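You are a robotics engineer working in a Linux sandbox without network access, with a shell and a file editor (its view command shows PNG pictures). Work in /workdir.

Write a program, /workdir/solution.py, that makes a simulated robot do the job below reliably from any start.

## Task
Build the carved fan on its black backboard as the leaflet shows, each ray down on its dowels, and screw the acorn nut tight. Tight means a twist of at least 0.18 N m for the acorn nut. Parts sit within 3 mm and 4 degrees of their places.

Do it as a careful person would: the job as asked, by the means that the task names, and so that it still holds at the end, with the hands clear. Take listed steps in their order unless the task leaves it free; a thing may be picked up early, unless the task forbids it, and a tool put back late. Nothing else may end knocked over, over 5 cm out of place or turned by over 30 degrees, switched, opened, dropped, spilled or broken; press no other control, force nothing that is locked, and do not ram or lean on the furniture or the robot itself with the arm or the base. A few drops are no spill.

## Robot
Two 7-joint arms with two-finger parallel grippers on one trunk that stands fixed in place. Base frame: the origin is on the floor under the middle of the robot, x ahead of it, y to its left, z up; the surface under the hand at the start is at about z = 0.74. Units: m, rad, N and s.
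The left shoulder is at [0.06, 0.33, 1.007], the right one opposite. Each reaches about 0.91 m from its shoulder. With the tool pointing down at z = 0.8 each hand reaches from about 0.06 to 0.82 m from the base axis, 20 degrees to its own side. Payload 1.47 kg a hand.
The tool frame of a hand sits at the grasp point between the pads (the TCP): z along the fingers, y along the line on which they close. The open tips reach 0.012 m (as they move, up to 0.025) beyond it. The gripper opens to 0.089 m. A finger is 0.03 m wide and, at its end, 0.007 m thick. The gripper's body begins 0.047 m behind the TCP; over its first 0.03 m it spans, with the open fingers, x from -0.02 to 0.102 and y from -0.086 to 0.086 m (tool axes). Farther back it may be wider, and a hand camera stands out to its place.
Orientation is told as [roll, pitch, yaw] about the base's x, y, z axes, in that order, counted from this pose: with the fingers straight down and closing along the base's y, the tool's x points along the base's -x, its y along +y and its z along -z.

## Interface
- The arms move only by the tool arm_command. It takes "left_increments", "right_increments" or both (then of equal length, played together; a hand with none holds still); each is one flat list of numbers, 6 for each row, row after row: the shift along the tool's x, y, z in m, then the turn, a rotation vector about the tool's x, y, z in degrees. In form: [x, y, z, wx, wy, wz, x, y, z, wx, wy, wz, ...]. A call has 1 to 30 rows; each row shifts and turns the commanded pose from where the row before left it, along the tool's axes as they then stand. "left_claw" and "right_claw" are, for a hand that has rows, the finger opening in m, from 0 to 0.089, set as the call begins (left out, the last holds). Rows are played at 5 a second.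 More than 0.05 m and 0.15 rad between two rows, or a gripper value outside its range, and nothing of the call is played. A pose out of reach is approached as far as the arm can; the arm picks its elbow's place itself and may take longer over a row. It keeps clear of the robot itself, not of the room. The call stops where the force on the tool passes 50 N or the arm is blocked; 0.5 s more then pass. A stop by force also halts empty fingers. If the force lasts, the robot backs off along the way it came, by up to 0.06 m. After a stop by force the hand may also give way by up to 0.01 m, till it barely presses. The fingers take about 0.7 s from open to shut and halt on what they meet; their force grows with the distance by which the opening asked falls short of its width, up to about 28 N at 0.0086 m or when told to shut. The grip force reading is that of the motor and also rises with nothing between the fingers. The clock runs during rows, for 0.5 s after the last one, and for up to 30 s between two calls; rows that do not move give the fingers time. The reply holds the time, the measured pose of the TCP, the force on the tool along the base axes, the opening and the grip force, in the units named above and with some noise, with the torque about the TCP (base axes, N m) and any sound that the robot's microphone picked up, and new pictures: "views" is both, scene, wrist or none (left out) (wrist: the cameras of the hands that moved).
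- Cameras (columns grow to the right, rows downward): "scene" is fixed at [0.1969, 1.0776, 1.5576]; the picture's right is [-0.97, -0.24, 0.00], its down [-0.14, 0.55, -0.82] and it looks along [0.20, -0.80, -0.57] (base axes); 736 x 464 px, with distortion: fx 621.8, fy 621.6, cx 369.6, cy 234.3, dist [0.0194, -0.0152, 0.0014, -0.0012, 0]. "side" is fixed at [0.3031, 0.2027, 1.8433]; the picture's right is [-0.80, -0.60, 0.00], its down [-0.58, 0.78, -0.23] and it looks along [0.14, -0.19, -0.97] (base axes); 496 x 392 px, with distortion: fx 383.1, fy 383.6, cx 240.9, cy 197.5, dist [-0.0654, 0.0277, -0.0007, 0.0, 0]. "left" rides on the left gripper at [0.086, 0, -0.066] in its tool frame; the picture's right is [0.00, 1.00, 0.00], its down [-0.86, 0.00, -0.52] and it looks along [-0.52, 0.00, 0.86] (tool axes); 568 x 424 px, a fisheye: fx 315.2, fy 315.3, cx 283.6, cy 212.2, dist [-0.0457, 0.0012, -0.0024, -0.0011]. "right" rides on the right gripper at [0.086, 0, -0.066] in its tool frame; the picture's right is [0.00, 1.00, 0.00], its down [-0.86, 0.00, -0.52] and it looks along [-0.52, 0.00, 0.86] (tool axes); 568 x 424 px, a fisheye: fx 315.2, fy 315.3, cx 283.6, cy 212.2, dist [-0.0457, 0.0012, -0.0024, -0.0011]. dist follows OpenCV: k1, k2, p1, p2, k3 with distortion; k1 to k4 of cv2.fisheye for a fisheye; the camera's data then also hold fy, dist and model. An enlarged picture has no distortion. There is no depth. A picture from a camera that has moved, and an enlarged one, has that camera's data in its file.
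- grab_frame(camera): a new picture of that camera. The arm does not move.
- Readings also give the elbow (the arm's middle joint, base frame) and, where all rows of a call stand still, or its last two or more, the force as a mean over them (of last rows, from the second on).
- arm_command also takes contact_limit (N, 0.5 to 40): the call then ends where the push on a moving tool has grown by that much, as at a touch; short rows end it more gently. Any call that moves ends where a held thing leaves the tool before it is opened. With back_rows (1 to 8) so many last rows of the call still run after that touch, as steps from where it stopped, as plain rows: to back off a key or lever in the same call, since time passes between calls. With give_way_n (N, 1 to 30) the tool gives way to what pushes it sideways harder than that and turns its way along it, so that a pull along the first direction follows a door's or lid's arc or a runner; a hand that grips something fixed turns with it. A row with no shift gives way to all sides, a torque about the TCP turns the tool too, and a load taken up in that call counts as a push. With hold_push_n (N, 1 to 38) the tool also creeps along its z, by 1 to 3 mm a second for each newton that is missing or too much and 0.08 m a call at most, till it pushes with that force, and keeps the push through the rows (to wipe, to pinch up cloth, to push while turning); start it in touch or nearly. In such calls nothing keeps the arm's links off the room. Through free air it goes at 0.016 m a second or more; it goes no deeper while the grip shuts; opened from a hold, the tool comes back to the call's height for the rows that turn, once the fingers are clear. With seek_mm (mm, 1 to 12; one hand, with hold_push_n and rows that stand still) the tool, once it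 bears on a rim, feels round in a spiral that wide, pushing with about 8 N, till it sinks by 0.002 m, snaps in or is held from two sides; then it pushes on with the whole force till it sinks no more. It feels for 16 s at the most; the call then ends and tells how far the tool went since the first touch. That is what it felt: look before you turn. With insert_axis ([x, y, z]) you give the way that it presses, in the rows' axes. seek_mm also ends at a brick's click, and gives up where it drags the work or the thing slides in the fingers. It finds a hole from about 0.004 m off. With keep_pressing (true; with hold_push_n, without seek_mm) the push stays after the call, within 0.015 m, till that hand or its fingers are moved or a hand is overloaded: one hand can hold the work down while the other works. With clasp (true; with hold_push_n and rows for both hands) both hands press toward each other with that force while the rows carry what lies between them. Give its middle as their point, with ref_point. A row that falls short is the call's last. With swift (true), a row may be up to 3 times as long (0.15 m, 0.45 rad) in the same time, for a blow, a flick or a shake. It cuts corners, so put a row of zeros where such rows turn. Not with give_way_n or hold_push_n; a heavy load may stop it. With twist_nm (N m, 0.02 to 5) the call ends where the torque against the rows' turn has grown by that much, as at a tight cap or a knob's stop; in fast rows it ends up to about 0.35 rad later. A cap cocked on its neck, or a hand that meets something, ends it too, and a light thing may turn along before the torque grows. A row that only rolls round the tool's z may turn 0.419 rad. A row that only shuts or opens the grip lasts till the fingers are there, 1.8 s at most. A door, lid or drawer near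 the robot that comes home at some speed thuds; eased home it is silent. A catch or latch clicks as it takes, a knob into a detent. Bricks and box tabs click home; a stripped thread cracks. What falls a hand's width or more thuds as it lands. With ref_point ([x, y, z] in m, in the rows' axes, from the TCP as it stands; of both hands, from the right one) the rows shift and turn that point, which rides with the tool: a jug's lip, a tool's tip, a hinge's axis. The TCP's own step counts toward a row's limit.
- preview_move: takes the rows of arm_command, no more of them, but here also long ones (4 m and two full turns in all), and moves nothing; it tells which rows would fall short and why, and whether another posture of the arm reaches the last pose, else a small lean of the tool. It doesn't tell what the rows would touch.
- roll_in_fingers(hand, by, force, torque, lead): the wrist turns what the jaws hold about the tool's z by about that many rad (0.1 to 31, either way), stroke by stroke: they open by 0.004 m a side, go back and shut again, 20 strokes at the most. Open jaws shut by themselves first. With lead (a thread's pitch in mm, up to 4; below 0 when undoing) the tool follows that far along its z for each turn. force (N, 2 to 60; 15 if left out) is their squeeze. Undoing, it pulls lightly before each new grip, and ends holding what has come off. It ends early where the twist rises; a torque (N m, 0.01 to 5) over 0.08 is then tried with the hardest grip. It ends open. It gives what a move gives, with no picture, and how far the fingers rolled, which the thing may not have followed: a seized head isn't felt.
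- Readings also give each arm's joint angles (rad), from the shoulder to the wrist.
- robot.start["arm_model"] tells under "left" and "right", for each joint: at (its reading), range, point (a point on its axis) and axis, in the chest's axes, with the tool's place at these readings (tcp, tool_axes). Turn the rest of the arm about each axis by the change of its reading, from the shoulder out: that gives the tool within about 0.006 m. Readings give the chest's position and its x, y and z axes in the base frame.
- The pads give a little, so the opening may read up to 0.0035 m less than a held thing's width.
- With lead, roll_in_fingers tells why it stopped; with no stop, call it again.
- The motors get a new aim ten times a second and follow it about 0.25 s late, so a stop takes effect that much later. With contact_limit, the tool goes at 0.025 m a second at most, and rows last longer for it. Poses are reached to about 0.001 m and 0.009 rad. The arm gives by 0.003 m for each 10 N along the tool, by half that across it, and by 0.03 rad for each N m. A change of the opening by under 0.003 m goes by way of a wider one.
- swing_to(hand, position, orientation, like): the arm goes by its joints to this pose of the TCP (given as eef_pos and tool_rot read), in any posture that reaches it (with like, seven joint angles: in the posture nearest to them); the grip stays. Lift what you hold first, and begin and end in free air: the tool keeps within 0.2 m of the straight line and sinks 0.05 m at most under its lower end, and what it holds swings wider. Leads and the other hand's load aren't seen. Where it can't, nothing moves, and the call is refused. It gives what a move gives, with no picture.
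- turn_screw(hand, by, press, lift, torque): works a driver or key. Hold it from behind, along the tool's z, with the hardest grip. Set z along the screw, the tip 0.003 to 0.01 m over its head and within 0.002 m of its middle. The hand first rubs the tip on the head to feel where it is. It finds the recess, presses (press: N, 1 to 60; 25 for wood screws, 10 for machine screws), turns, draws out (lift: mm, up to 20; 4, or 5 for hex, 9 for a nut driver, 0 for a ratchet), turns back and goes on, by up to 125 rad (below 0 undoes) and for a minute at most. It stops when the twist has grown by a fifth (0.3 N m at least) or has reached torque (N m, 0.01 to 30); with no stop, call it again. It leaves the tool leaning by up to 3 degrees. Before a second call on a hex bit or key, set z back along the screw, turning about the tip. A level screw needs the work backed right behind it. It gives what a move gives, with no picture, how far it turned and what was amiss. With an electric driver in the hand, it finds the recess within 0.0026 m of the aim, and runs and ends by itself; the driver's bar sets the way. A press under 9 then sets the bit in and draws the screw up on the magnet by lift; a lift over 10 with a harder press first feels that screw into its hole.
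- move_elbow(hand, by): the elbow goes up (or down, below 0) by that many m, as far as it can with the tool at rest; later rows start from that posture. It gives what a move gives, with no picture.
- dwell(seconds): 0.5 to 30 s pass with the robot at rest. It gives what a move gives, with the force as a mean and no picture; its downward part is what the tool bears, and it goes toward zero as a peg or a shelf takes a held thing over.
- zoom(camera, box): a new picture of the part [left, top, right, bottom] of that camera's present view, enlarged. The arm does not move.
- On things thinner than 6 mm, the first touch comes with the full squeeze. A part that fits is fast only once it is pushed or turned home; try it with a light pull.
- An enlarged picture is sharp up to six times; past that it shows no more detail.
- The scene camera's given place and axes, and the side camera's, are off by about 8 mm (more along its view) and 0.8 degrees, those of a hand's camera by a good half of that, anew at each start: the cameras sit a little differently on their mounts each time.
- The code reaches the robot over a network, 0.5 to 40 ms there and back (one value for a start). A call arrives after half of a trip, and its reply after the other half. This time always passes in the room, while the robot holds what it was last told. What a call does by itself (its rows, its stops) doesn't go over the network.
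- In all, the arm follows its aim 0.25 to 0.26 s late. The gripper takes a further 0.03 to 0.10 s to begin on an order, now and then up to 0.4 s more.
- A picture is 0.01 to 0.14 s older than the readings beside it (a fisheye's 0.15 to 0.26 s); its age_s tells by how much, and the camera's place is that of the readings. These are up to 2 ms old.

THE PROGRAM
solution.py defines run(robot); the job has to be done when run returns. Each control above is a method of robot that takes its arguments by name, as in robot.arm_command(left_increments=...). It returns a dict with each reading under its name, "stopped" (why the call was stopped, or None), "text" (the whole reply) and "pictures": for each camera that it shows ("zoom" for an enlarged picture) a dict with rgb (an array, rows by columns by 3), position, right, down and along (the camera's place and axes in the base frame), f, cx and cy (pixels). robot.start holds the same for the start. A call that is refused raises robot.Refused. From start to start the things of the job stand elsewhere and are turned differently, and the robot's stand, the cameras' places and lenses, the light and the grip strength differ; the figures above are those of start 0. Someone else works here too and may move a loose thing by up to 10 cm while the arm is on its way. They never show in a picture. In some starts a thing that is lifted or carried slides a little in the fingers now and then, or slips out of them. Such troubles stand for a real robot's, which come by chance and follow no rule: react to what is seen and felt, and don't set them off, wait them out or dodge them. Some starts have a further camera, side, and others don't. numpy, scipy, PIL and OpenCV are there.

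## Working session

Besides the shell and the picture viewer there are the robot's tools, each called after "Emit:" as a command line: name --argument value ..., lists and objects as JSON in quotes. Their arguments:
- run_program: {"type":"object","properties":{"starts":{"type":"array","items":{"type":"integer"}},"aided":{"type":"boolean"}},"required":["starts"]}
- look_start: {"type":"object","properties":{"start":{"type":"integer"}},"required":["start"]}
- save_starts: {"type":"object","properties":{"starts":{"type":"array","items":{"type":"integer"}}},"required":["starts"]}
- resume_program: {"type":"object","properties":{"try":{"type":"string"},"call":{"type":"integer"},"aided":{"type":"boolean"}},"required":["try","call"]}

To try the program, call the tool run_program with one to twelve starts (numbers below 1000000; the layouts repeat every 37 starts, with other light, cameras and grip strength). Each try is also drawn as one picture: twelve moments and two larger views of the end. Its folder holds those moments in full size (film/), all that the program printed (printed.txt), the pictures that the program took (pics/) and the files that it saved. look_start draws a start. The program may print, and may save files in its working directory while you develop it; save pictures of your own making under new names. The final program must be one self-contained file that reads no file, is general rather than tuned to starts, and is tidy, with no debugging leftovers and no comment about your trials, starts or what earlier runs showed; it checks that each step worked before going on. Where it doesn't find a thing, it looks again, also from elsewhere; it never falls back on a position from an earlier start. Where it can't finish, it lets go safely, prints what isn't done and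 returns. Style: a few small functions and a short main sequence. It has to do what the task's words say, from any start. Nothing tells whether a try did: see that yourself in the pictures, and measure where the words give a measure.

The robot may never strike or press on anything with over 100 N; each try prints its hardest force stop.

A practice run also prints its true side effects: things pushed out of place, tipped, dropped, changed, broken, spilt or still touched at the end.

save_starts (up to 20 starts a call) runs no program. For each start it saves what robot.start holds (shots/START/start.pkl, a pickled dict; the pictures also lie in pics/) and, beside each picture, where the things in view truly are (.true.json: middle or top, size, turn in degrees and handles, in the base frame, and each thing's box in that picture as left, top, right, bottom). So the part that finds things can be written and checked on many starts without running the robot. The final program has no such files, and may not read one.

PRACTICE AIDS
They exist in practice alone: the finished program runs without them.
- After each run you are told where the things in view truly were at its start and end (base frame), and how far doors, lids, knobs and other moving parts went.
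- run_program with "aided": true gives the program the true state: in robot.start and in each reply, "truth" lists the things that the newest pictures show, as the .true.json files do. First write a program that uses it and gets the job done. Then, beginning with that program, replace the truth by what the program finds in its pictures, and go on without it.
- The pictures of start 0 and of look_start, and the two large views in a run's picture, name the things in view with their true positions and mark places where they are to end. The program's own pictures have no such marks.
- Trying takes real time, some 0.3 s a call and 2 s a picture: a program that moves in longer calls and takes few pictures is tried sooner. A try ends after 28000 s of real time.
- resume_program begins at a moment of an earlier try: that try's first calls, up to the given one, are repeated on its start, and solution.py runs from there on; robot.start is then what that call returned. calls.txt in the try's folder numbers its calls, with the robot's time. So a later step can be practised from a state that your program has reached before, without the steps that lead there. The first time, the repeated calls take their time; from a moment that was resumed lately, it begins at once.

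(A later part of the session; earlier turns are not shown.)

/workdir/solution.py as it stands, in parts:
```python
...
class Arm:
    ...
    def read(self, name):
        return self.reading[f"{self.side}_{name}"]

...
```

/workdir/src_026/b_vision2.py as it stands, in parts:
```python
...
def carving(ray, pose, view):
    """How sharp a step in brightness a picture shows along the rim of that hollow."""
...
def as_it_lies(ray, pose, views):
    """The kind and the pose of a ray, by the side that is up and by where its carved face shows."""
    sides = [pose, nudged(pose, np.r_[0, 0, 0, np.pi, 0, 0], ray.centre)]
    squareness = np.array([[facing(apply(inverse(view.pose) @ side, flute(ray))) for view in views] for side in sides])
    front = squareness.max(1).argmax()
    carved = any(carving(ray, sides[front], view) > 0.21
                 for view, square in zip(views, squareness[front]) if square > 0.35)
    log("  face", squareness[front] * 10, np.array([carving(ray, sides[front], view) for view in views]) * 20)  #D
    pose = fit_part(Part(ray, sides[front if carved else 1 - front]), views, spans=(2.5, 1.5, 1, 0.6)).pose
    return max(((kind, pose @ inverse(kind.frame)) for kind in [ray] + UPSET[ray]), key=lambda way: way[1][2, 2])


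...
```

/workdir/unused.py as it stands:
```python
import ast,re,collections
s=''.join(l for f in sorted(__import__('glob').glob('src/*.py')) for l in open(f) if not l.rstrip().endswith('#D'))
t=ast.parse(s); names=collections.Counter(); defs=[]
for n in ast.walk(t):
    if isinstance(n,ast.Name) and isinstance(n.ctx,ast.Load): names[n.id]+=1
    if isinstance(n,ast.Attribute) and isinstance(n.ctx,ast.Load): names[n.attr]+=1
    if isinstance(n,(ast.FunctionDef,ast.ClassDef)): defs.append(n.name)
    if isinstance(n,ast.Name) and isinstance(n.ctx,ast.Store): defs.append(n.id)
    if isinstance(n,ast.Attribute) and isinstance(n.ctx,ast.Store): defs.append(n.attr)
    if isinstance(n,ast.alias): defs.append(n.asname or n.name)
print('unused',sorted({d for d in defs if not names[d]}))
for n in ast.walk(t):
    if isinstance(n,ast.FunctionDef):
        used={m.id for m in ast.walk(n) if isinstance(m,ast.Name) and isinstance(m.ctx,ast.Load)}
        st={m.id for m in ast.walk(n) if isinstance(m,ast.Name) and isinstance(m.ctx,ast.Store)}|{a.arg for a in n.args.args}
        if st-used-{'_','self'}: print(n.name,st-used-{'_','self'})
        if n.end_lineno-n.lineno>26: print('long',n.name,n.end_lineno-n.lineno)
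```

View /workdir/v/a.png

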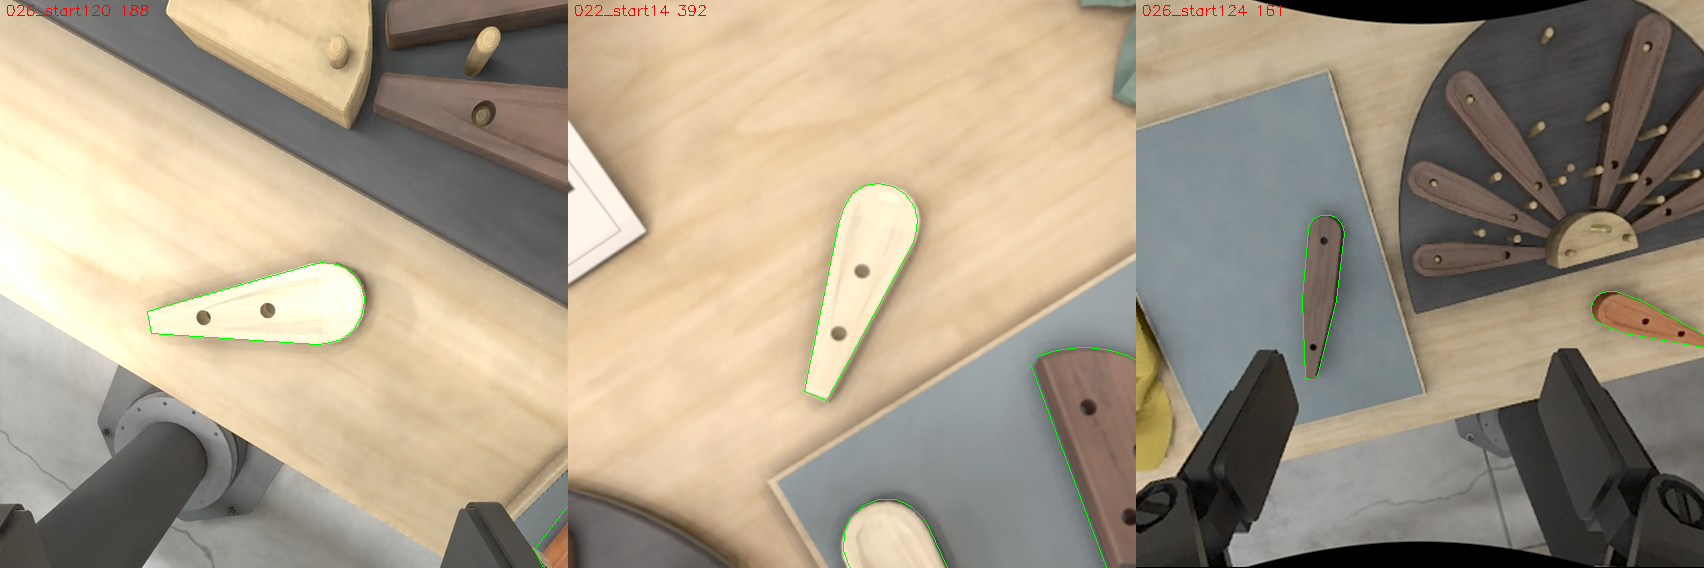

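```bash
cd /workdir && . env.sh && python - <<'E'
p='src/b_vision2.py'; s=open(p).read()
a='''    carved = any(carving(ray, sides[front], view) > 0.21
'''
b='''    grain = 0.135 if ray.level else 0.28                 # the steps that a plain face shows; walnut's are bolder
    carved = any(carving(ray, sides[front], view) > grain
'''
assert s.count(a)==1; open(p,'w').write(s.replace(a,b))
E
./mk.sh && grep -n -A12 "^def as_it_lies" solution.py && awk 'length>120' solution.py | wc -l && python unused.py; rm -rf src_027; cp -r src src_027
```

```text
1531 solution.py
617:def as_it_lies(ray, pose, views):
618-    """The kind and the pose of a ray, by the side that is up and by where its carved face shows."""
619-    sides = [pose, nudged(pose, np.r_[0, 0, 0, np.pi, 0, 0], ray.centre)]
620-    squareness = np.array([[facing(apply(inverse(view.pose) @ side, flute(ray))) for view in views] for side in sides])
621-    front = squareness.max(1).argmax()
622-    grain = 0.135 if ray.level else 0.28                 # the steps that a plain face shows; walnut's are bolder
623-    carved = any(carving(ray, sides[front], view) > grain
624-                 for view, square in zip(views, squareness[front]) if square > 0.35)
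625-    pose = fit_part(Part(ray, sides[front if carved else 1 - front]), views, spans=(2.5, 1.5, 1, 0.6)).pose
626-    return max(((kind, pose @ inverse(kind.frame)) for kind in [ray] + UPSET[ray]), key=lambda way: way[1][2, 2])
627-
628-
629-def overlap(first, second, share=0.3):
0
unused ['_', '__init__', '__post_init__', 'run']
```

Emit:
run_program --starts '[133,134,135,136,138,139,140,142,121,113,141,118]'

```text
start 133: the program ran to its end; ended at 1046 s after 359 calls; force stops 0; side effects: none; picture: runs/027_start133/film.png
truly, at the start (base frame, m): half-round backboard middle [0.66, -0.02, 0.774], turned -90.0 degrees; shortest walnut ray middle [0.459, -0.002, 0.747], turned -48.0 degrees; short walnut ray middle [0.726, 0.353, 0.756], turned -177.0 degrees; long walnut ray middle [0.537, 0.238, 0.756], turned 0.0 degrees; longest walnut ray middle [0.544, 0.36, 0.756], turned 0.0 degrees; long walnut ray middle [0.537, 0.299, 0.756], turned 0.0 degrees; short walnut ray middle [0.53, 0.177, 0.756], turned 0.0 degrees; shortest walnut ray middle [0.737, 0.227, 0.756], turned -35.0 degrees; short lime ray middle [0.789, -0.342, 0.747], turned 91.0 degrees; middle cherry ray middle [0.461, -0.46, 0.753], turned -87.0 degrees; long lime ray middle [0.529, -0.478, 0.752], turned 80.0 degrees; long lime ray middle [0.528, -0.341, 0.756], turned 0.0 degrees; middle cherry ray middle [0.467, -0.2, 0.756], turned -123.0 degrees; short lime ray middle [0.654, -0.217, 0.756], turned 0.0 degrees; half-round hub middle [0.69, -0.412, 0.755], turned -85.0 degrees; acorn nut middle [0.626, -0.405, 0.765], turned 129.0 degrees
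truly, at the end (base frame, m): half-round backboard middle [0.659, -0.02, 0.774], turned -90.0 degrees; shortest walnut ray middle [0.586, 0.07, 0.767], turned 79.0 degrees; short walnut ray middle [0.628, 0.058, 0.767], turned 53.0 degrees; long walnut ray middle [0.664, 0.027, 0.767], turned 26.0 degrees; longest walnut ray middle [0.681, -0.02, 0.767], turned 0.0 degrees; long walnut ray middle [0.664, -0.067, 0.767], turned -26.0 degrees; short walnut ray middle [0.63, -0.099, 0.767], turned -52.0 degrees; shortest walnut ray middle [0.587, -0.111, 0.767], turned -78.0 degrees; short lime ray middle [0.603, 0.057, 0.781], turned 65.0 degrees; middle cherry ray middle [0.639, -0.079, 0.781], turned -39.0 degrees; long lime ray middle [0.665, -0.042, 0.781], turned -13.0 degrees; long lime ray middle [0.665, 0.002, 0.781], turned 13.0 degrees; middle cherry ray middle [0.639, 0.038, 0.781], turned 39.0 degrees; short lime ray middle [0.604, -0.098, 0.781], turned -65.0 degrees; half-round hub middle [0.59, -0.021, 0.794], turned -90.0 degrees; acorn nut middle [0.587, -0.021, 0.817], turned -45.0 degrees

start 134: the program ran to its end; ended at 1119 s after 390 calls; force stops 0; side effects: none; picture: runs/027_start134/film.png
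truly, at the start (base frame, m): half-round backboard middle [0.56, -0.02, 0.774], turned -90.0 degrees; shortest walnut ray middle [0.583, 0.177, 0.756], turned 0.0 degrees; short walnut ray middle [0.647, 0.271, 0.756], turned 140.0 degrees; long walnut ray middle [0.417, 0.183, 0.756], turned -6.0 degrees; longest walnut ray middle [0.444, 0.36, 0.756], turned 0.0 degrees; long walnut ray middle [0.437, 0.299, 0.756], turned 0.0 degrees; short walnut ray middle [0.348, -0.028, 0.747], turned 104.0 degrees; shortest walnut ray middle [0.634, 0.379, 0.756], turned -178.0 degrees; short lime ray middle [0.582, -0.426, 0.756], turned 82.0 degrees; middle cherry ray middle [0.421, -0.217, 0.756], turned 0.0 degrees; long lime ray middle [0.428, -0.403, 0.756], turned 0.0 degrees; long lime ray middle [0.686, -0.321, 0.747], turned 87.0 degrees; middle cherry ray middle [0.421, -0.279, 0.756], turned 0.0 degrees; short lime ray middle [0.554, -0.217, 0.756], turned 0.0 degrees; half-round hub middle [0.412, -0.547, 0.746], turned -165.0 degrees; acorn nut middle [0.454, -0.342, 0.765], turned -57.0 degrees
truly, at the end (base frame, m): half-round backboard middle [0.559, -0.022, 0.774], turned -89.0 degrees; shortest walnut ray middle [0.488, -0.114, 0.767], turned -78.0 degrees; short walnut ray middle [0.528, 0.057, 0.767], turned 53.0 degrees; long walnut ray middle [0.563, 0.025, 0.767], turned 27.0 degrees; longest walnut ray middle [0.581, -0.022, 0.767], turned 1.0 degrees; long walnut ray middle [0.565, -0.069, 0.767], turned -25.0 degrees; short walnut ray middle [0.53, -0.101, 0.767], turned -52.0 degrees; shortest walnut ray middle [0.486, 0.067, 0.767], turned 79.0 degrees; short lime ray middle [0.504, -0.1, 0.781], turned -64.0 degrees; middle cherry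 ray middle [0.54, -0.081, 0.781], turned -38.0 degrees; long lime ray middle [0.564, 0.001, 0.781], turned 14.0 degrees; long lime ray middle [0.566, -0.044, 0.781], turned -12.0 degrees; middle cherry ray middle [0.539, 0.036, 0.781], turned 40.0 degrees; short lime ray middle [0.503, 0.055, 0.781], turned 66.0 degrees; half-round hub middle [0.49, -0.023, 0.794], turned -90.0 degrees; acorn nut middle [0.488, -0.023, 0.817], turned 138.0 degrees
The shortest walnut ray slipped out of the fingers.
The long walnut ray slipped out of the fingers.
The short lime ray slipped out of the fingers.

start 135: the program ran to its end; ended at 962 s after 308 calls; force stops 0; side effects: none; picture: runs/027_start135/film.png
truly, at the start (base frame, m): half-round backboard middle [0.559, 0.08, 0.774], turned -90.0 degrees; shortest walnut ray middle [0.583, 0.277, 0.756], turned 0.0 degrees; short walnut ray middle [0.642, 0.407, 0.756], turned 161.0 degrees; long walnut ray middle [0.347, 0.129, 0.747], turned -78.0 degrees; longest walnut ray middle [0.444, 0.46, 0.756], turned 0.0 degrees; long walnut ray middle [0.437, 0.399, 0.756], turned 0.0 degrees; short walnut ray middle [0.43, 0.277, 0.756], turned 0.0 degrees; shortest walnut ray middle [0.583, 0.338, 0.756], turned 0.0 degrees; short lime ray middle [0.554, -0.179, 0.756], turned 0.0 degrees; middle cherry ray middle [0.421, -0.117, 0.756], turned 0.0 degrees; long lime ray middle [0.43, -0.397, 0.747], turned 169.0 degrees; long lime ray middle [0.429, -0.288, 0.756], turned 79.0 degrees; middle cherry ray middle [0.421, -0.179, 0.756], turned 0.0 degrees; short lime ray middle [0.554, -0.117, 0.756], turned 0.0 degrees; half-round hub middle [0.693, -0.199, 0.746], turned -100.0 degrees; acorn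 nut middle [0.365, -0.023, 0.756], turned 0.0 degrees
truly, at the end (base frame, m): half-round backboard middle [0.558, 0.081, 0.774], turned -90.0 degrees; shortest walnut ray middle [0.486, -0.009, 0.767], turned -79.0 degrees; short walnut ray middle [0.529, 0.16, 0.767], turned 52.0 degrees; long walnut ray middle [0.563, 0.034, 0.767], turned -26.0 degrees; longest walnut ray middle [0.581, 0.081, 0.767], turned 0.0 degrees; long walnut ray middle [0.563, 0.127, 0.767], turned 26.0 degrees; short walnut ray middle [0.528, 0.002, 0.767], turned -52.0 degrees; shortest walnut ray middle [0.487, 0.172, 0.767], turned 78.0 degrees; short lime ray middle [0.503, 0.004, 0.781], turned -65.0 degrees; middle cherry ray middle [0.539, 0.14, 0.781], turned 39.0 degrees; long lime ray middle [0.564, 0.058, 0.781], turned -13.0 degrees; long lime ray middle [0.565, 0.104, 0.781], turned 13.0 degrees; middle cherry ray middle [0.538, 0.023, 0.781], turned -39.0 degrees; short lime ray middle [0.503, 0.159, 0.781], turned 65.0 degrees; half-round hub middle [0.489, 0.082, 0.794], turned -90.0 degrees; acorn nut middle [0.487, 0.081, 0.817], turned 158.0 degrees

start 136: the program ran to its end; ended at 1084 s after 349 calls; force stops 0; side effects: none; picture: runs/027_start136/film.png
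truly, at the start (base frame, m): half-round backboard middle [0.61, -0.02, 0.774], turned -90.0 degrees; shortest walnut ray middle [0.633, 0.177, 0.756], turned 0.0 degrees; short walnut ray middle [0.64, 0.299, 0.756], turned 0.0 degrees; long walnut ray middle [0.487, 0.238, 0.756], turned 0.0 degrees; longest walnut ray middle [0.494, 0.36, 0.756], turned 0.0 degrees; long walnut ray middle [0.487, 0.299, 0.756], turned 0.0 degrees; short walnut ray middle [0.48, 0.177, 0.756], turned 0.0 degrees; shortest walnut ray middle [0.633, 0.238, 0.756], turned 0.0 degrees; short lime ray middle [0.667, -0.28, 0.756], turned -7.0 degrees; middle cherry ray middle [0.427, -0.087, 0.747], turned 69.0 degrees; long lime ray middle [0.539, -0.517, 0.747], turned 165.0 degrees; long lime ray middle [0.486, -0.357, 0.756], turned 4.0 degrees; middle cherry ray middle [0.475, -0.295, 0.756], turned 4.0 degrees; short lime ray middle [0.535, -0.223, 0.756], turned -175.0 degrees; half-round hub middle [0.647, -0.383, 0.755], turned 169.0 degrees; acorn nut middle [0.419, -0.195, 0.756], turned 139.0 degrees
truly, at the end (base frame, m): half-round backboard middle [0.581, -0.032, 0.774], turned -90.0 degrees; shortest walnut ray middle [0.509, 0.059, 0.767], turned 78.0 degrees; short walnut ray middle [0.551, 0.047, 0.767], turned 52.0 degrees; long walnut ray middle [0.585, -0.078, 0.767], turned -26.0 degrees; longest walnut ray middle [0.603, -0.032, 0.767], turned 0.0 degrees; long walnut ray middle [0.586, 0.016, 0.767], turned 26.0 degrees; short walnut ray middle [0.551, -0.11, 0.767], turned -52.0 degrees; shortest walnut ray middle [0.508, -0.122, 0.767], turned -79.0 degrees; short lime ray middle [0.525, -0.109, 0.781], turned -65.0 degrees; middle cherry ray middle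 [0.561, -0.09, 0.781], turned -39.0 degrees; long lime ray middle [0.587, -0.054, 0.781], turned -13.0 degrees; long lime ray middle [0.587, -0.009, 0.781], turned 13.0 degrees; middle cherry ray middle [0.562, 0.027, 0.781], turned 39.0 degrees; short lime ray middle [0.526, 0.047, 0.781], turned 65.0 degrees; half-round hub middle [0.512, -0.031, 0.794], turned -90.0 degrees; acorn nut middle [0.509, -0.031, 0.817], turned -48.0 degrees
The long walnut ray slipped out of the fingers.

start 138: the program ran to its end; ended at 958 s after 323 calls; force stops 0; side effects: none; picture: runs/027_start138/film.png
truly, at the start (base frame, m): half-round backboard middle [0.66, -0.07, 0.774], turned -90.0 degrees; shortest walnut ray middle [0.683, 0.127, 0.756], turned 0.0 degrees; short walnut ray middle [0.483, 0.007, 0.747], turned -80.0 degrees; long walnut ray middle [0.537, 0.188, 0.756], turned 0.0 degrees; longest walnut ray middle [0.544, 0.31, 0.756], turned 0.0 degrees; long walnut ray middle [0.537, 0.249, 0.756], turned 0.0 degrees; short walnut ray middle [0.53, 0.127, 0.756], turned 0.0 degrees; shortest walnut ray middle [0.683, 0.188, 0.756], turned 0.0 degrees; short lime ray middle [0.655, -0.574, 0.747], turned 96.0 degrees; middle cherry ray middle [0.474, -0.169, 0.747], turned 110.0 degrees; long lime ray middle [0.514, -0.593, 0.747], turned 108.0 degrees; long lime ray middle [0.528, -0.391, 0.756], turned 0.0 degrees; middle cherry ray middle [0.572, -0.33, 0.756], turned 175.0 degrees; short lime ray middle [0.654, -0.267, 0.756], turned 0.0 degrees; half-round hub middle [0.689, -0.422, 0.755], turned 24.0 degrees; acorn nut middle [0.781, -0.341, 0.756], turned -107.0 degrees
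truly, at the end (base frame, m): half-round backboard middle [0.659, -0.069, 0.774], turned -90.0 degrees; shortest walnut ray middle [0.587, -0.16, 0.767], turned -78.0 degrees; short walnut ray middle [0.63, 0.01, 0.767], turned 52.0 degrees; long walnut ray middle [0.663, -0.116, 0.767], turned -26.0 degrees; longest walnut ray middle [0.682, -0.07, 0.767], turned 0.0 degrees; long walnut ray middle [0.664, -0.022, 0.767], turned 26.0 degrees; short walnut ray middle [0.629, -0.148, 0.767], turned -52.0 degrees; shortest walnut ray middle [0.587, 0.022, 0.767], turned 78.0 degrees; short lime ray middle [0.604, 0.008, 0.781], turned 65.0 degrees; middle cherry ray middle [0.639, -0.127, 0.781], turned -39.0 degrees; long lime ray middle [0.665, -0.092, 0.781], turned -13.0 degrees; long lime ray middle [0.665, -0.046, 0.781], turned 13.0 degrees; middle cherry ray middle [0.64, -0.011, 0.781], turned 39.0 degrees; short lime ray middle [0.604, -0.147, 0.781], turned -65.0 degrees; half-round hub middle [0.589, -0.069, 0.794], turned -90.0 degrees; acorn nut middle [0.587, -0.069, 0.817], turned 82.0 degrees

start 139: the program ran to its end; ended at 2192 s after 767 calls; force stops 0; side effects: none; picture: runs/027_start139/film.png
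truly, at the start (base frame, m): half-round backboard middle [0.659, -0.02, 0.774], turned -90.0 degrees; shortest walnut ray middle [0.683, 0.177, 0.756], turned 0.0 degrees; short walnut ray middle [0.472, 0.011, 0.747], turned -74.0 degrees; long walnut ray middle [0.537, 0.238, 0.756], turned 0.0 degrees; longest walnut ray middle [0.544, 0.36, 0.756], turned 0.0 degrees; long walnut ray middle [0.537, 0.299, 0.756], turned 0.0 degrees; short walnut ray middle [0.53, 0.177, 0.756], turned 0.0 degrees; shortest walnut ray middle [0.683, 0.238, 0.756], turned 0.0 degrees; short lime ray middle [0.654, -0.279, 0.756], turned 0.0 degrees; middle cherry ray middle [0.521, -0.217, 0.756], turned 0.0 degrees; long lime ray middle [0.528, -0.403, 0.756], turned 0.0 degrees; long lime ray middle [0.528, -0.341, 0.756], turned 0.0 degrees; middle cherry ray middle [0.622, -0.529, 0.747], turned 87.0 degrees; short lime ray middle [0.654, -0.217, 0.756], turned 0.0 degrees; half-round hub middle [0.698, -0.372, 0.755], turned -90.0 degrees; acorn nut middle [0.781, -0.331, 0.756], turned -98.0 degrees
truly, at the end (base frame, m): half-round backboard middle [0.659, -0.02, 0.774], turned -90.0 degrees; shortest walnut ray middle [0.587, -0.112, 0.767], turned -78.0 degrees; short walnut ray middle [0.63, -0.1, 0.767], turned -52.0 degrees; long walnut ray middle [0.665, 0.027, 0.767], turned 26.0 degrees; longest walnut ray middle [0.682, -0.02, 0.767], turned 0.0 degrees; long walnut ray middle [0.664, -0.068, 0.767], turned -26.0 degrees; short walnut ray middle [0.63, 0.059, 0.767], turned 52.0 degrees; shortest walnut ray middle [0.588, 0.071, 0.767], turned 78.0 degrees; short lime ray middle [0.604, -0.099, 0.781], turned -65.0 degrees; middle cherry ray middle [0.641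, 0.039, 0.781], turned 39.0 degrees; long lime ray middle [0.666, 0.003, 0.781], turned 13.0 degrees; long lime ray middle [0.666, -0.042, 0.781], turned -13.0 degrees; middle cherry ray middle [0.641, -0.079, 0.781], turned -39.0 degrees; short lime ray middle [0.605, 0.058, 0.781], turned 65.0 degrees; half-round hub middle [0.59, -0.02, 0.795], turned -90.0 degrees; acorn nut middle [0.478, -0.027, 0.756], turned -77.0 degrees
The short walnut ray slipped out of the fingers.
The long walnut ray slipped out of the fingers.
The long lime ray slipped out of the fingers.
The hub slipped out of the fingers.
Stopped: a acorn nut was not found. Not in place: acorn nut.

start 140: the program ran to its end; ended at 1034 s after 346 calls; force stops 0; side effects: none; picture: runs/027_start140/film.png
truly, at the start (base frame, m): half-round backboard middle [0.659, 0.08, 0.774], turned -90.0 degrees; shortest walnut ray middle [0.683, 0.277, 0.756], turned 0.0 degrees; short walnut ray middle [0.69, 0.399, 0.756], turned 0.0 degrees; long walnut ray middle [0.537, 0.338, 0.756], turned 0.0 degrees; longest walnut ray middle [0.544, 0.46, 0.756], turned 0.0 degrees; long walnut ray middle [0.537, 0.399, 0.756], turned 0.0 degrees; short walnut ray middle [0.737, 0.474, 0.756], turned -176.0 degrees; shortest walnut ray middle [0.683, 0.338, 0.756], turned 0.0 degrees; short lime ray middle [0.7, -0.126, 0.756], turned 174.0 degrees; middle cherry ray middle [0.784, -0.233, 0.747], turned -101.0 degrees; long lime ray middle [0.528, -0.303, 0.756], turned 0.0 degrees; long lime ray middle [0.524, -0.405, 0.747], turned -169.0 degrees; middle cherry ray middle [0.608, -0.198, 0.756], turned -168.0 degrees; short lime ray middle [0.487, 0.033, 0.747], turned 72.0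 degrees; half-round hub middle [0.688, -0.402, 0.746], turned -48.0 degrees; acorn nut middle [0.717, -0.21, 0.765], turned 146.0 degrees
truly, at the end (base frame, m): half-round backboard middle [0.658, 0.079, 0.774], turned -89.0 degrees; shortest walnut ray middle [0.585, 0.17, 0.767], turned 79.0 degrees; short walnut ray middle [0.628, 0.158, 0.767], turned 53.0 degrees; long walnut ray middle [0.663, 0.032, 0.767], turned -25.0 degrees; longest walnut ray middle [0.68, 0.08, 0.767], turned 0.0 degrees; long walnut ray middle [0.662, 0.127, 0.767], turned 27.0 degrees; short walnut ray middle [0.629, 0.001, 0.767], turned -51.0 degrees; shortest walnut ray middle [0.587, -0.012, 0.767], turned -78.0 degrees; short lime ray middle [0.604, 0.001, 0.781], turned -64.0 degrees; middle cherry ray middle [0.64, 0.02, 0.781], turned -38.0 degrees; long lime ray middle [0.664, 0.102, 0.781], turned 14.0 degrees; long lime ray middle [0.664, 0.057, 0.781], turned -12.0 degrees; middle cherry ray middle [0.638, 0.138, 0.781], turned 40.0 degrees; short lime ray middle [0.602, 0.157, 0.781], turned 66.0 degrees; half-round hub middle [0.588, 0.078, 0.794], turned -90.0 degrees; acorn nut middle [0.587, 0.079, 0.817], turned -44.0 degrees
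The middle cherry ray slipped out of the fingers.

start 142: the program ran to its end; ended at 991 s after 360 calls; force stops 0; side effects: none; picture: runs/027_start142/film.png
truly, at the start (base frame, m): half-round backboard middle [0.56, -0.02, 0.774], turned -90.0 degrees; shortest walnut ray middle [0.583, 0.177, 0.756], turned 0.0 degrees; short walnut ray middle [0.635, 0.369, 0.756], turned 167.0 degrees; long walnut ray middle [0.392, 0.193, 0.756], turned 24.0 degrees; longest walnut ray middle [0.444, 0.36, 0.756], turned 0.0 degrees; long walnut ray middle [0.437, 0.299, 0.756], turned 0.0 degrees; short walnut ray middle [0.374, 0.016, 0.747], turned -96.0 degrees; shortest walnut ray middle [0.583, 0.238, 0.756], turned 0.0 degrees; short lime ray middle [0.534, -0.289, 0.756], turned -87.0 degrees; middle cherry ray middle [0.421, -0.217, 0.756], turned 0.0 degrees; long lime ray middle [0.454, -0.449, 0.752], turned 20.0 degrees; long lime ray middle [0.428, -0.341, 0.756], turned 0.0 degrees; middle cherry ray middle [0.421, -0.279, 0.756], turned 0.0 degrees; short lime ray middle [0.625, -0.23, 0.756], turned 1.0 degrees; half-round hub middle [0.671, -0.306, 0.752], turned 178.0 degrees; acorn nut middle [0.689, -0.376, 0.756], turned -137.0 degrees
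truly, at the end (base frame, m): half-round backboard middle [0.558, -0.02, 0.774], turned -90.0 degrees; shortest walnut ray middle [0.486, -0.111, 0.767], turned -78.0 degrees; short walnut ray middle [0.527, 0.059, 0.767], turned 52.0 degrees; long walnut ray middle [0.563, -0.067, 0.767], turned -26.0 degrees; longest walnut ray middle [0.58, -0.02, 0.767], turned 0.0 degrees; long walnut ray middle [0.562, 0.027, 0.767], turned 27.0 degrees; short walnut ray middle [0.528, -0.099, 0.767], turned -52.0 degrees; shortest walnut ray middle [0.485, 0.071, 0.767], turned 78.0 degrees; short lime ray middle [0.503, 0.058, 0.781], turned 65.0 degrees; middle cherry ray middle [0.539, 0.039, 0.781], turned 40.0 degrees; long lime ray middle [0.564, -0.042, 0.781], turned -13.0 degrees; long lime ray middle [0.564, 0.003, 0.781], turned 13.0 degrees; middle cherry ray middle [0.539, -0.078, 0.781], turned -39.0 degrees; short lime ray middle [0.503, -0.098, 0.781], turned -65.0 degrees; half-round hub middle [0.488, -0.02, 0.794], turned -90.0 degrees; acorn nut middle [0.486, -0.02, 0.817], turned 67.0 degrees

start 121: the program ran to its end; ended at 836 s after 304 calls; force stops 0; side effects: none; picture: runs/027_start121/film.png
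truly, at the start (base frame, m): half-round backboard middle [0.516, 0.488, 0.774], turned -45.0 degrees; shortest walnut ray middle [0.399, 0.367, 0.747], turned 107.0 degrees; short walnut ray middle [0.33, 0.754, 0.756], turned -122.0 degrees; long walnut ray middle [0.247, 0.583, 0.756], turned 45.0 degrees; longest walnut ray middle [0.165, 0.675, 0.756], turned 45.0 degrees; long walnut ray middle [0.204, 0.626, 0.756], turned 45.0 degrees; short walnut ray middle [0.285, 0.535, 0.756], turned 45.0 degrees; shortest walnut ray middle [0.35, 0.687, 0.756], turned 45.0 degrees; short lime ray middle [0.586, 0.282, 0.756], turned -136.0 degrees; middle cherry ray middle [0.474, 0.252, 0.752], turned -60.0 degrees; long lime ray middle [0.723, 0.13, 0.756], turned -120.0 degrees; long lime ray middle [0.65, 0.168, 0.756], turned 45.0 degrees; middle cherry ray middle [0.601, 0.206, 0.756], turned 45.0 degrees; short lime ray middle [0.786, 0.384, 0.747], turned -31.0 degrees; half-round hub middle [0.734, 0.294, 0.755], turned 21.0 degrees; acorn nut middle [0.858, 0.198, 0.756], turned -66.0 degrees
truly, at the end (base frame, m): half-round backboard middle [0.515, 0.487, 0.774], turned -45.0 degrees; shortest walnut ray middle [0.528, 0.372, 0.767], turned -34.0 degrees; short walnut ray middle [0.438, 0.522, 0.767], turned 97.0 degrees; long walnut ray middle [0.551, 0.457, 0.767], turned 19.0 degrees; longest walnut ray middle [0.531, 0.503, 0.767], turned 45.0 degrees; long walnut ray middle [0.485, 0.524, 0.767], turned 71.0 degrees; short walnut ray middle [0.549, 0.41, 0.767], turned -7.0 degrees; shortest walnut ray middle [0.399, 0.5, 0.767], turned 123.0 degrees; short lime ray middle [0.421, 0.503, 0.781], turned 110.0 degrees; middle cherry ray middle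 [0.543, 0.432, 0.781], turned 6.0 degrees; long lime ray middle [0.535, 0.476, 0.781], turned 32.0 degrees; long lime ray middle [0.504, 0.507, 0.781], turned 58.0 degrees; middle cherry ray middle [0.46, 0.515, 0.781], turned 84.0 degrees; short lime ray middle [0.53, 0.393, 0.781], turned -20.0 degrees; half-round hub middle [0.466, 0.437, 0.794], turned -45.0 degrees; acorn nut middle [0.464, 0.436, 0.817], turned 107.0 degrees

start 113: the program ran to its end; ended at 931 s after 330 calls; force stops 0; side effects: none; picture: runs/027_start113/film.png
truly, at the start (base frame, m): half-round backboard middle [0.626, 0.031, 0.774], turned -13.0 degrees; shortest walnut ray middle [0.766, 0.232, 0.757], turned -6.0 degrees; short walnut ray middle [0.787, 0.347, 0.754], turned 179.0 degrees; long walnut ray middle [0.537, 0.288, 0.756], turned 0.0 degrees; longest walnut ray middle [0.544, 0.41, 0.756], turned 0.0 degrees; long walnut ray middle [0.537, 0.349, 0.756], turned 0.0 degrees; short walnut ray middle [0.53, 0.227, 0.756], turned 0.0 degrees; shortest walnut ray middle [0.683, 0.288, 0.756], turned 0.0 degrees; short lime ray middle [0.586, -0.501, 0.747], turned 150.0 degrees; middle cherry ray middle [0.521, -0.167, 0.756], turned 0.0 degrees; long lime ray middle [0.528, -0.353, 0.756], turned 0.0 degrees; long lime ray middle [0.528, -0.291, 0.756], turned 0.0 degrees; middle cherry ray middle [0.521, -0.229, 0.756], turned 0.0 degrees; short lime ray middle [0.654, -0.167, 0.756], turned 0.0 degrees; half-round hub middle [0.731, -0.293, 0.755], turned 133.0 degrees; acorn nut middle [0.556, -0.413, 0.756], turned 153.0 degrees
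truly, at the end (base frame, m): half-round backboard middle [0.625, 0.029, 0.774], turned -13.0 degrees; shortest walnut ray middle [0.698, -0.062, 0.767], turned -1.0 degrees; short walnut ray middle [0.542, 0.018, 0.767], turned 129.0 degrees; long walnut ray middle [0.672, 0.022, 0.767], turned 51.0 degrees; longest walnut ray middle [0.63, 0.051, 0.767], turned 77.0 degrees; long walnut ray middle [0.581, 0.044, 0.767], turned 103.0 degrees; short walnut ray middle [0.695, -0.017, 0.767], turned 25.0 degrees; shortest walnut ray middle [0.52, -0.021, 0.767], turned 155.0 degrees; short lime ray middle [0.537, -0.007, 0.781], turned 142.0 degrees; middle cherry ray middle [0.678, -0.003, 0.781], turned 38.0 degrees; long lime ray middle [0.604, 0.04, 0.781], turned 90.0 degrees; long lime ray middle [0.649, 0.03, 0.781], turned 64.0 degrees; middle cherry ray middle [0.564, 0.024, 0.781], turned 116.0 degrees; short lime ray middle [0.689, -0.043, 0.781], turned 12.0 degrees; half-round hub middle [0.61, -0.039, 0.794], turned -13.0 degrees; acorn nut middle [0.609, -0.041, 0.817], turned -22.0 degrees

start 141: the program ran to its end; ended at 922 s after 313 calls; force stops 0; side effects: none; picture: runs/027_start141/film.png
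truly, at the start (base frame, m): half-round backboard middle [0.609, 0.08, 0.774], turned -90.0 degrees; shortest walnut ray middle [0.633, 0.277, 0.756], turned 0.0 degrees; short walnut ray middle [0.721, 0.438, 0.756], turned -17.0 degrees; long walnut ray middle [0.487, 0.338, 0.756], turned 0.0 degrees; longest walnut ray middle [0.494, 0.46, 0.756], turned 0.0 degrees; long walnut ray middle [0.487, 0.399, 0.756], turned 0.0 degrees; short walnut ray middle [0.48, 0.277, 0.756], turned 0.0 degrees; shortest walnut ray middle [0.65, 0.33, 0.756], turned 7.0 degrees; short lime ray middle [0.727, -0.232, 0.747], turned 123.0 degrees; middle cherry ray middle [0.456, -0.428, 0.747], turned 63.0 degrees; long lime ray middle [0.478, -0.303, 0.756], turned 0.0 degrees; long lime ray middle [0.478, -0.241, 0.756], turned 0.0 degrees; middle cherry ray middle [0.471, -0.179, 0.756], turned 0.0 degrees; short lime ray middle [0.604, -0.117, 0.756], turned 0.0 degrees; half-round hub middle [0.427, -0.079, 0.754], turned 75.0 degrees; acorn nut middle [0.736, -0.16, 0.754], turned 158.0 degrees
truly, at the end (base frame, m): half-round backboard middle [0.609, 0.08, 0.774], turned -90.0 degrees; shortest walnut ray middle [0.537, -0.011, 0.767], turned -79.0 degrees; short walnut ray middle [0.579, 0.002, 0.767], turned -52.0 degrees; long walnut ray middle [0.613, 0.033, 0.767], turned -26.0 degrees; longest walnut ray middle [0.631, 0.08, 0.767], turned 1.0 degrees; long walnut ray middle [0.614, 0.127, 0.767], turned 26.0 degrees; short walnut ray middle [0.579, 0.159, 0.767], turned 52.0 degrees; shortest walnut ray middle [0.537, 0.171, 0.767], turned 78.0 degrees; short lime ray middle [0.553, 0.002, 0.781], turned -65.0 degrees; middle cherry ray middle [0.59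, 0.022, 0.781], turned -39.0 degrees; long lime ray middle [0.615, 0.103, 0.781], turned 13.0 degrees; long lime ray middle [0.614, 0.058, 0.781], turned -13.0 degrees; middle cherry ray middle [0.589, 0.139, 0.781], turned 40.0 degrees; short lime ray middle [0.554, 0.158, 0.781], turned 65.0 degrees; half-round hub middle [0.54, 0.08, 0.794], turned -90.0 degrees; acorn nut middle [0.537, 0.08, 0.817], turned -113.0 degrees

start 118: the program ran to its end; ended at 1032 s after 368 calls; force stops 0; side effects: none; picture: runs/027_start118/film.png
truly, at the start (base frame, m): half-round backboard middle [0.66, -0.07, 0.774], turned -90.0 degrees; shortest walnut ray middle [0.683, 0.127, 0.756], turned 0.0 degrees; short walnut ray middle [0.793, 0.206, 0.747], turned 90.0 degrees; long walnut ray middle [0.521, 0.17, 0.756], turned -179.0 degrees; longest walnut ray middle [0.544, 0.31, 0.756], turned 0.0 degrees; long walnut ray middle [0.537, 0.249, 0.756], turned 0.0 degrees; short walnut ray middle [0.53, 0.127, 0.756], turned 0.0 degrees; shortest walnut ray middle [0.67, 0.251, 0.756], turned -84.0 degrees; short lime ray middle [0.654, -0.329, 0.756], turned 0.0 degrees; middle cherry ray middle [0.473, 0.003, 0.747], turned -122.0 degrees; long lime ray middle [0.534, -0.582, 0.747], turned -20.0 degrees; long lime ray middle [0.528, -0.391, 0.756], turned 0.0 degrees; middle cherry ray middle [0.521, -0.329, 0.756], turned 0.0 degrees; short lime ray middle [0.773, -0.323, 0.747], turned -50.0 degrees; half-round hub middle [0.664, -0.508, 0.752], turned 98.0 degrees; acorn nut middle [0.515, -0.148, 0.756], turned -98.0 degrees
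truly, at the end (base frame, m): half-round backboard middle [0.659, -0.07, 0.774], turned -90.0 degrees; shortest walnut ray middle [0.586, -0.16, 0.767], turned -78.0 degrees; short walnut ray middle [0.629, 0.009, 0.767], turned 52.0 degrees; long walnut ray middle [0.664, -0.117, 0.767], turned -26.0 degrees; longest walnut ray middle [0.682, -0.07, 0.767], turned 0.0 degrees; long walnut ray middle [0.663, -0.023, 0.767], turned 26.0 degrees; short walnut ray middle [0.628, -0.148, 0.767], turned -52.0 degrees; shortest walnut ray middle [0.587, 0.021, 0.767], turned 78.0 degrees; short lime ray middle [0.604, -0.148, 0.781], turned -65.0 degrees; middle cherry ray middle [0.64, -0.011, 0.781], turned 39.0 degrees; long lime ray middle [0.665, -0.093, 0.781], turned -13.0 degrees; long lime ray middle [0.665, -0.047, 0.781], turned 13.0 degrees; middle cherry ray middle [0.64, -0.128, 0.781], turned -40.0 degrees; short lime ray middle [0.604, 0.009, 0.781], turned 65.0 degrees; half-round hub middle [0.59, -0.069, 0.794], turned -90.0 degrees; acorn nut middle [0.587, -0.069, 0.817], turned 55.0 degrees
```

```bash
cd /workdir; ls runs/027_start139 | head; ls runs/027_start139/pics | wc -l; cut -c1-110 runs/027_start139/calls.txt | sed -n '395,470p'
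```

```text
calls.txt
film
film.png
pics
printed.txt
solution.py
484
395 1099.3 s arm_command
396 1100.9 s arm_command
397 1101.3 s grab_frame
398 1109.9 s arm_command
399 1110.3 s zoom
400 1115.7 s arm_command
401 1116.1 s grab_frame
402 1124.5 s arm_command
403 1124.9 s grab_frame
404 1132.2 s arm_command
405 1132.6 s grab_frame
406 1141.9 s arm_command
407 1142.3 s grab_frame
408 1145.3 s arm_command
409 1147.6 s arm_command
410 1148.0 s grab_frame
411 1151.2 s arm_command
412 1153.5 s arm_command
413 1154.0 s grab_frame
414 1160.1 s arm_command
415 1165.9 s arm_command
416 1166.3 s zoom
417 1183.2 s arm_command
418 1186.7 s arm_command
419 1187.1 s grab_frame
420 1195.9 s arm_command
421 1197.3 s swing_to
422 1200.4 s arm_command
423 1200.8 s grab_frame
424 1206.5 s arm_command
425 1207.3 s swing_to
426 1210.6 s arm_command
427 1211.0 s grab_frame
428 1221.6 s arm_command
429 1222.0 s grab_frame
430 1225.7 s arm_command
431 1228.4 s arm_command
432 1228.8 s grab_frame
433 1232.6 s arm_command
434 1235.1 s arm_command
435 1235.5 s grab_frame
436 1244.3 s arm_command
437 1247.0 s arm_command
438 1247.4 s grab_frame
439 1254.5 s arm_command
440 1258.0 s arm_command
441 1258.4 s grab_frame
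442 1269.0 s zoom
443 1277.9 s arm_command
444 1278.3 s grab_frame
445 1285.5 s arm_command
446 1285.9 s grab_frame
447 1291.3 s arm_command
448 1291.7 s grab_frame
449 1301.9 s arm_command
450 1302.3 s grab_frame
451 1305.1 s arm_command
452 1307.2 s arm_command
453 1307.6 s grab_frame
454 1310.1 s arm_command
455 1312.4 s arm_command
456 1312.8 s grab_frame
457 1322.3 s arm_command
458 1324.6 s arm_command
459 1325.0 s grab_frame
460 1336.6 s arm_command
461 1340.1 s arm_command
462 1340.5 s grab_frame
463 1348.7 s arm_command
464 1349.1 s grab_frame
465 1357.0 s arm_command
466 1359.9 s arm_command
467 1360.3 s grab_frame
468 1372.6 s arm_command
469 1374.1 s arm_command
470 1374.5 s grab_frame
```

View /workdir/runs/027_start139/film.png

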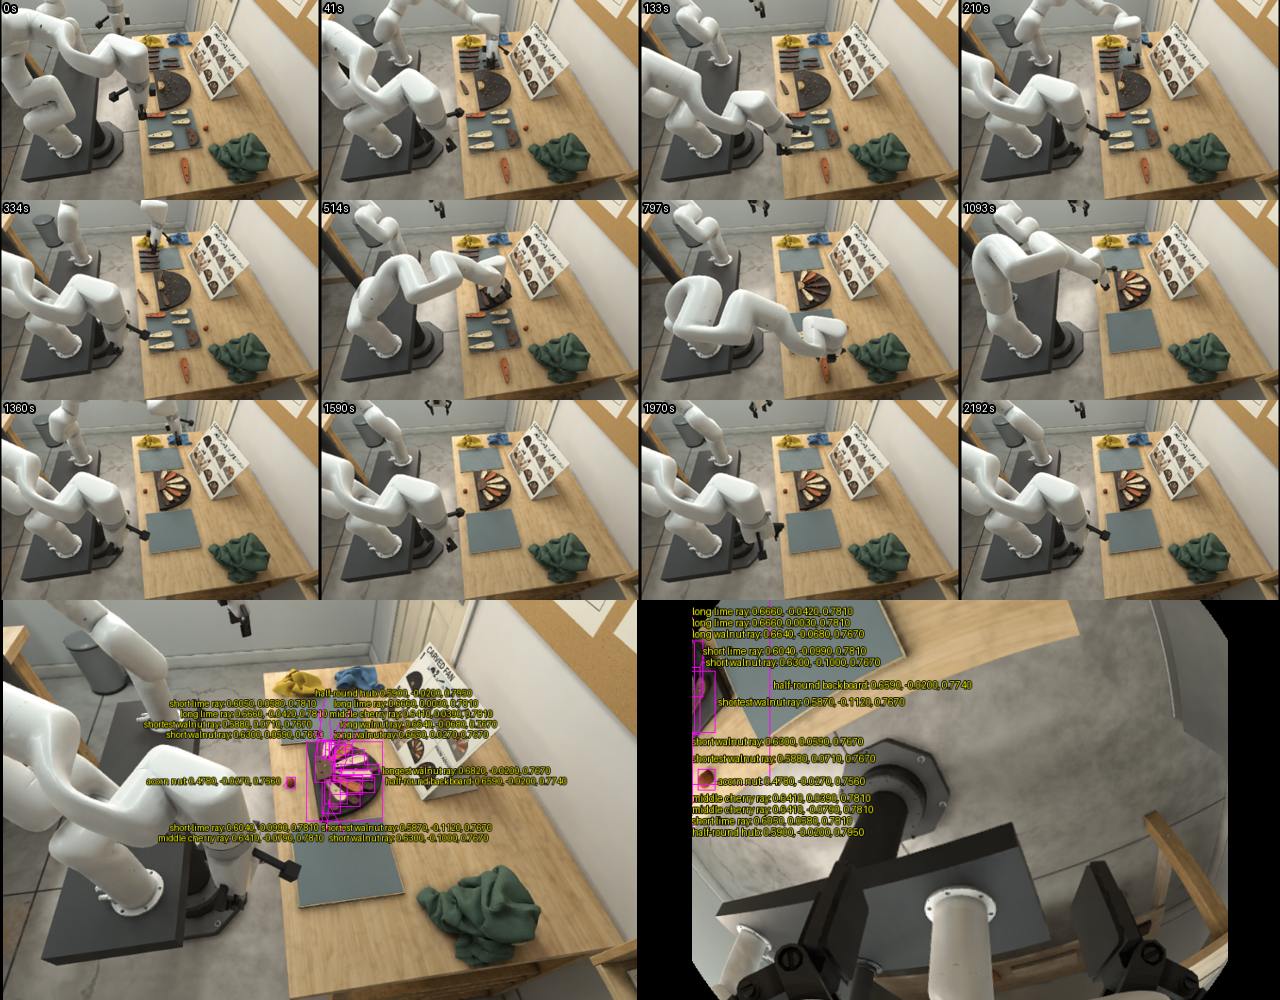

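```bash
cd /workdir && cat faces.py; cat dbg.py | head -70; ls runs/027_start139/pics | sed -n '215,240p' | tr '\n' ' '; cut -c1-60 runs/027_start139/calls.txt | sed -n '378,402p' | tr '\n' ';'
```

```text
"""python faces.py RUN [starts]: each ray as seen just after it was let go (works for the clean build too)"""
exec(open('off.py').read()); import os
slots=[s for st in leaflet() for s in st][:14]; rows=[]
def V(p):
    j=json.load(open(p[:-4]+'.json')); j=j.get('camera',j) if isinstance(j.get('camera'),dict) else j
    return j,camera_pose(j)
nom=shift(0.086,0,-0.066); nom[:3,:3]=np.c_[[0,1,0],[-.857,0,-.515],[-.515,0,.857]]
for d in sorted(glob.glob(f'runs/{sys.argv[1]}_start*')):
    if len(sys.argv)>2 and d.split('start')[1] not in sys.argv[2:]: continue
    Z=[(p,*V(p)) for p in sorted(glob.glob(d+'/pics/*zoom.png'))]
    nut=(Z[-1][2]@inverse(nom))[:3,3]                      # the tool over the nut
    def board_of(p,j,cam):
        class A: opening=.089; stated_mount=mount=nom
        v=View(dict(j,rgb=cv2.imread(p)[:,:,::-1].copy()),A); v.blind[:]=0; return v
    views=[board_of(*z) for z in Z]
    near=[v for v in views if abs(v.tool[2,3]-.86)<.02 and norm(v.tool[:2,3]-nut[:2])<.2]
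    g=max((fit_pose(board_edges([x for st in leaflet() for x in st]),[v],find_board([v])[1],BOARD_CENTRE,(20,20,10,1,1,6),(20,12,8,5,3,2,1)) for v in views[:5]),key=lambda f:f.count).pose; g=shift(*g[:2,3],.759)@turn(z=heading(g[:2,0])); g[:2,3]+=nut[:2]-apply(g,[STUD,0,0])[:2]
    crops=[]
    for k,slot in enumerate(slots):
        best=None
        for v in near:
            tip=apply(g@slot.pose,[slot.kind.grips[0],0,0]); off=v.tool[:2,3]+.04*v.tool[:2,0]-tip[:2]
            if norm(off)<.027 and v.tool[2,3]>.85: best=v
        if best is None: crops.append(np.zeros((190,64,3),np.uint8)); continue
        end=slot.kind.solid[:,0].max(); c,r=np.meshgrid(np.arange(64),np.arange(190)); px=.0008 if k<13 else .0016
        pts=np.stack([end+.008-r*px,(32-c)*px,0*r+.014],-1)
        im=sample(best.rgb,best.pixels(apply(inverse(best.pose)@g@slot.pose,pts)))
        L=np.log(im.mean(2)+5); L=L-cv2.medianBlur(np.uint8(L*40),9)/40.; col=im/(im.mean(2,keepdims=True)+5); crops.append(np.clip(col*(130+900*L[...,None]*(.6 if k<7 else 1.3)),0,255).astype(np.uint8))
    row=np.hstack(crops); cv2.putText(row,d.split('/')[-1],(3,185),0,.5,(0,255,0)); rows.append(row)
save(grid(rows,2))


# ---- development wrapper
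import pickle as _pickle, time as _time, traceback as _tb
np.set_printoptions(precision=1,suppress=True,linewidth=220)
BENCH=[]; _LOG=[]
def _kn(k): return k.name+('' if k.upright is k else ('/edge','/edge2','/down')[UPSET[k.upright].index(k)])
def log(*a):
    _LOG.append('#%d '%(len(REC.calls)-1+REC.base)+' '.join('%.3f'%x if isinstance(x,float) else str(x) for x in a))
class _Rec:
    def __init__(s, robot):
        s._r=robot; s.start=RESUME[0] if 'RESUME' in globals() else robot.start; s.base=s.start.get('_base',0); s.Refused=robot.Refused; s.calls=[('start',{},s._slim(s.start))]; s.states={}
    def _slim(s,r):
        d=dict(r)
        if d.get('pictures'):
            d['pictures']={c:dict(p,rgb=cv2.imencode('.png',p['rgb'])[1]) if c not in('scene','side') else {k:v for k,v in p.items() if k!='rgb'} for c,p in d['pictures'].items()}
        return d
    def __getattr__(s,n):
        def f(**k):
            if BENCH and BENCH[0].board is not None:
                b=BENCH[0]; s.states[len(s.calls)]=dict(board=b.board.copy(),filled=[x.filled for x in b.slots],parts=[(_kn(p.kind),p.pose.copy(),p.merit) for p in b.parts],mounts=[a.mount for a in b.arms],stated=[a.stated_mount for a in b.arms],ready=[a.side for a in b.ready],loads=[a.load and (_kn(a.load.kind),a.load.pose.copy()) for a in b.arms])
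            try: r=getattr(s._r,n)(**k)
            except s.Refused as e:
                s.calls.append((n,k,{'refused':str(e)})); log('REFUSED',n,e); raise
            s.calls.append((n,k,s._slim(r)))
            if n not in('zoom','grab_frame','arm_command'): log(' *',n,k if n!='swing_to' else k['hand'],r.get('stopped'),{a:b for a,b in r.items() if not a.startswith(('left','right','chest','text','pictures','truth','stopped'))})
            elif r.get('stopped') and 'by as much as was asked' not in r['stopped']: log(' * STOP',r['stopped'])
            for a in r:
                if 'sound' in a or 'heard' in a or 'micro' in a: log(' * SOUND',a,r[a])
            return r
        return f
_run=run
def run(robot):
    global REC
    REC=_Rec(robot); t0=_time.time(); c0=_time.process_time()
    try: _run(REC)
    except Exception: print(_tb.format_exc()[-900:]); log(_tb.format_exc())
    finally:
        _pickle.dump(REC.calls,open('calls.pkl','wb')); _pickle.dump(REC.states,open('states.pkl','wb'))
        if BENCH: _pickle.dump(([a.mount for a in BENCH[0].arms],BENCH[0].board,BENCH[0].plain,BENCH[0].seen_on_table),open('cal.pkl','wb'))
        open('log.txt','w').write('\n'.join(_LOG)+'\n'); print('real %.0f cpu %.0f'%(_time.time()-t0,_time.process_time()-c0))
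447_right.json 447_right.png 449_right.json 449_right.png 451_right.json 451_right.png 453_right.json 453_right.png 456_left.json 456_left.png 460_right.json 460_right.png 463_zoom.json 463_zoom.png 466_right.json 466_right.png 470_right.json 470_right.png 474_right.json 474_right.png 477_right.json 477_right.png 480_left.json 480_left.png 483_right.json 483_right.png 378 1064.7 s arm_command;379 1068.2 s arm_command;380 1069.1 s arm_command;381 1070.8 s arm_command;382 1072.3 s arm_command;383 1072.7 s zoom;384 1077.4 s arm_command;385 1077.8 s zoom;386 1081.8 s arm_command;387 1082.2 s zoom;388 1084.1 s arm_command;389 1086.6 s arm_command;390 1087.5 s arm_command;391 1092.7 s arm_command;392 1095.8 s arm_command;393 1096.7 s arm_command;394 1098.2 s arm_command;395 1099.3 s arm_command;396 1100.9 s arm_command;397 1101.3 s grab_frame;398 1109.9 s arm_command;399 1110.3 s zoom;400 1115.7 s arm_command;401 1116.1 s grab_frame;402 1124.5 s arm_command;
```

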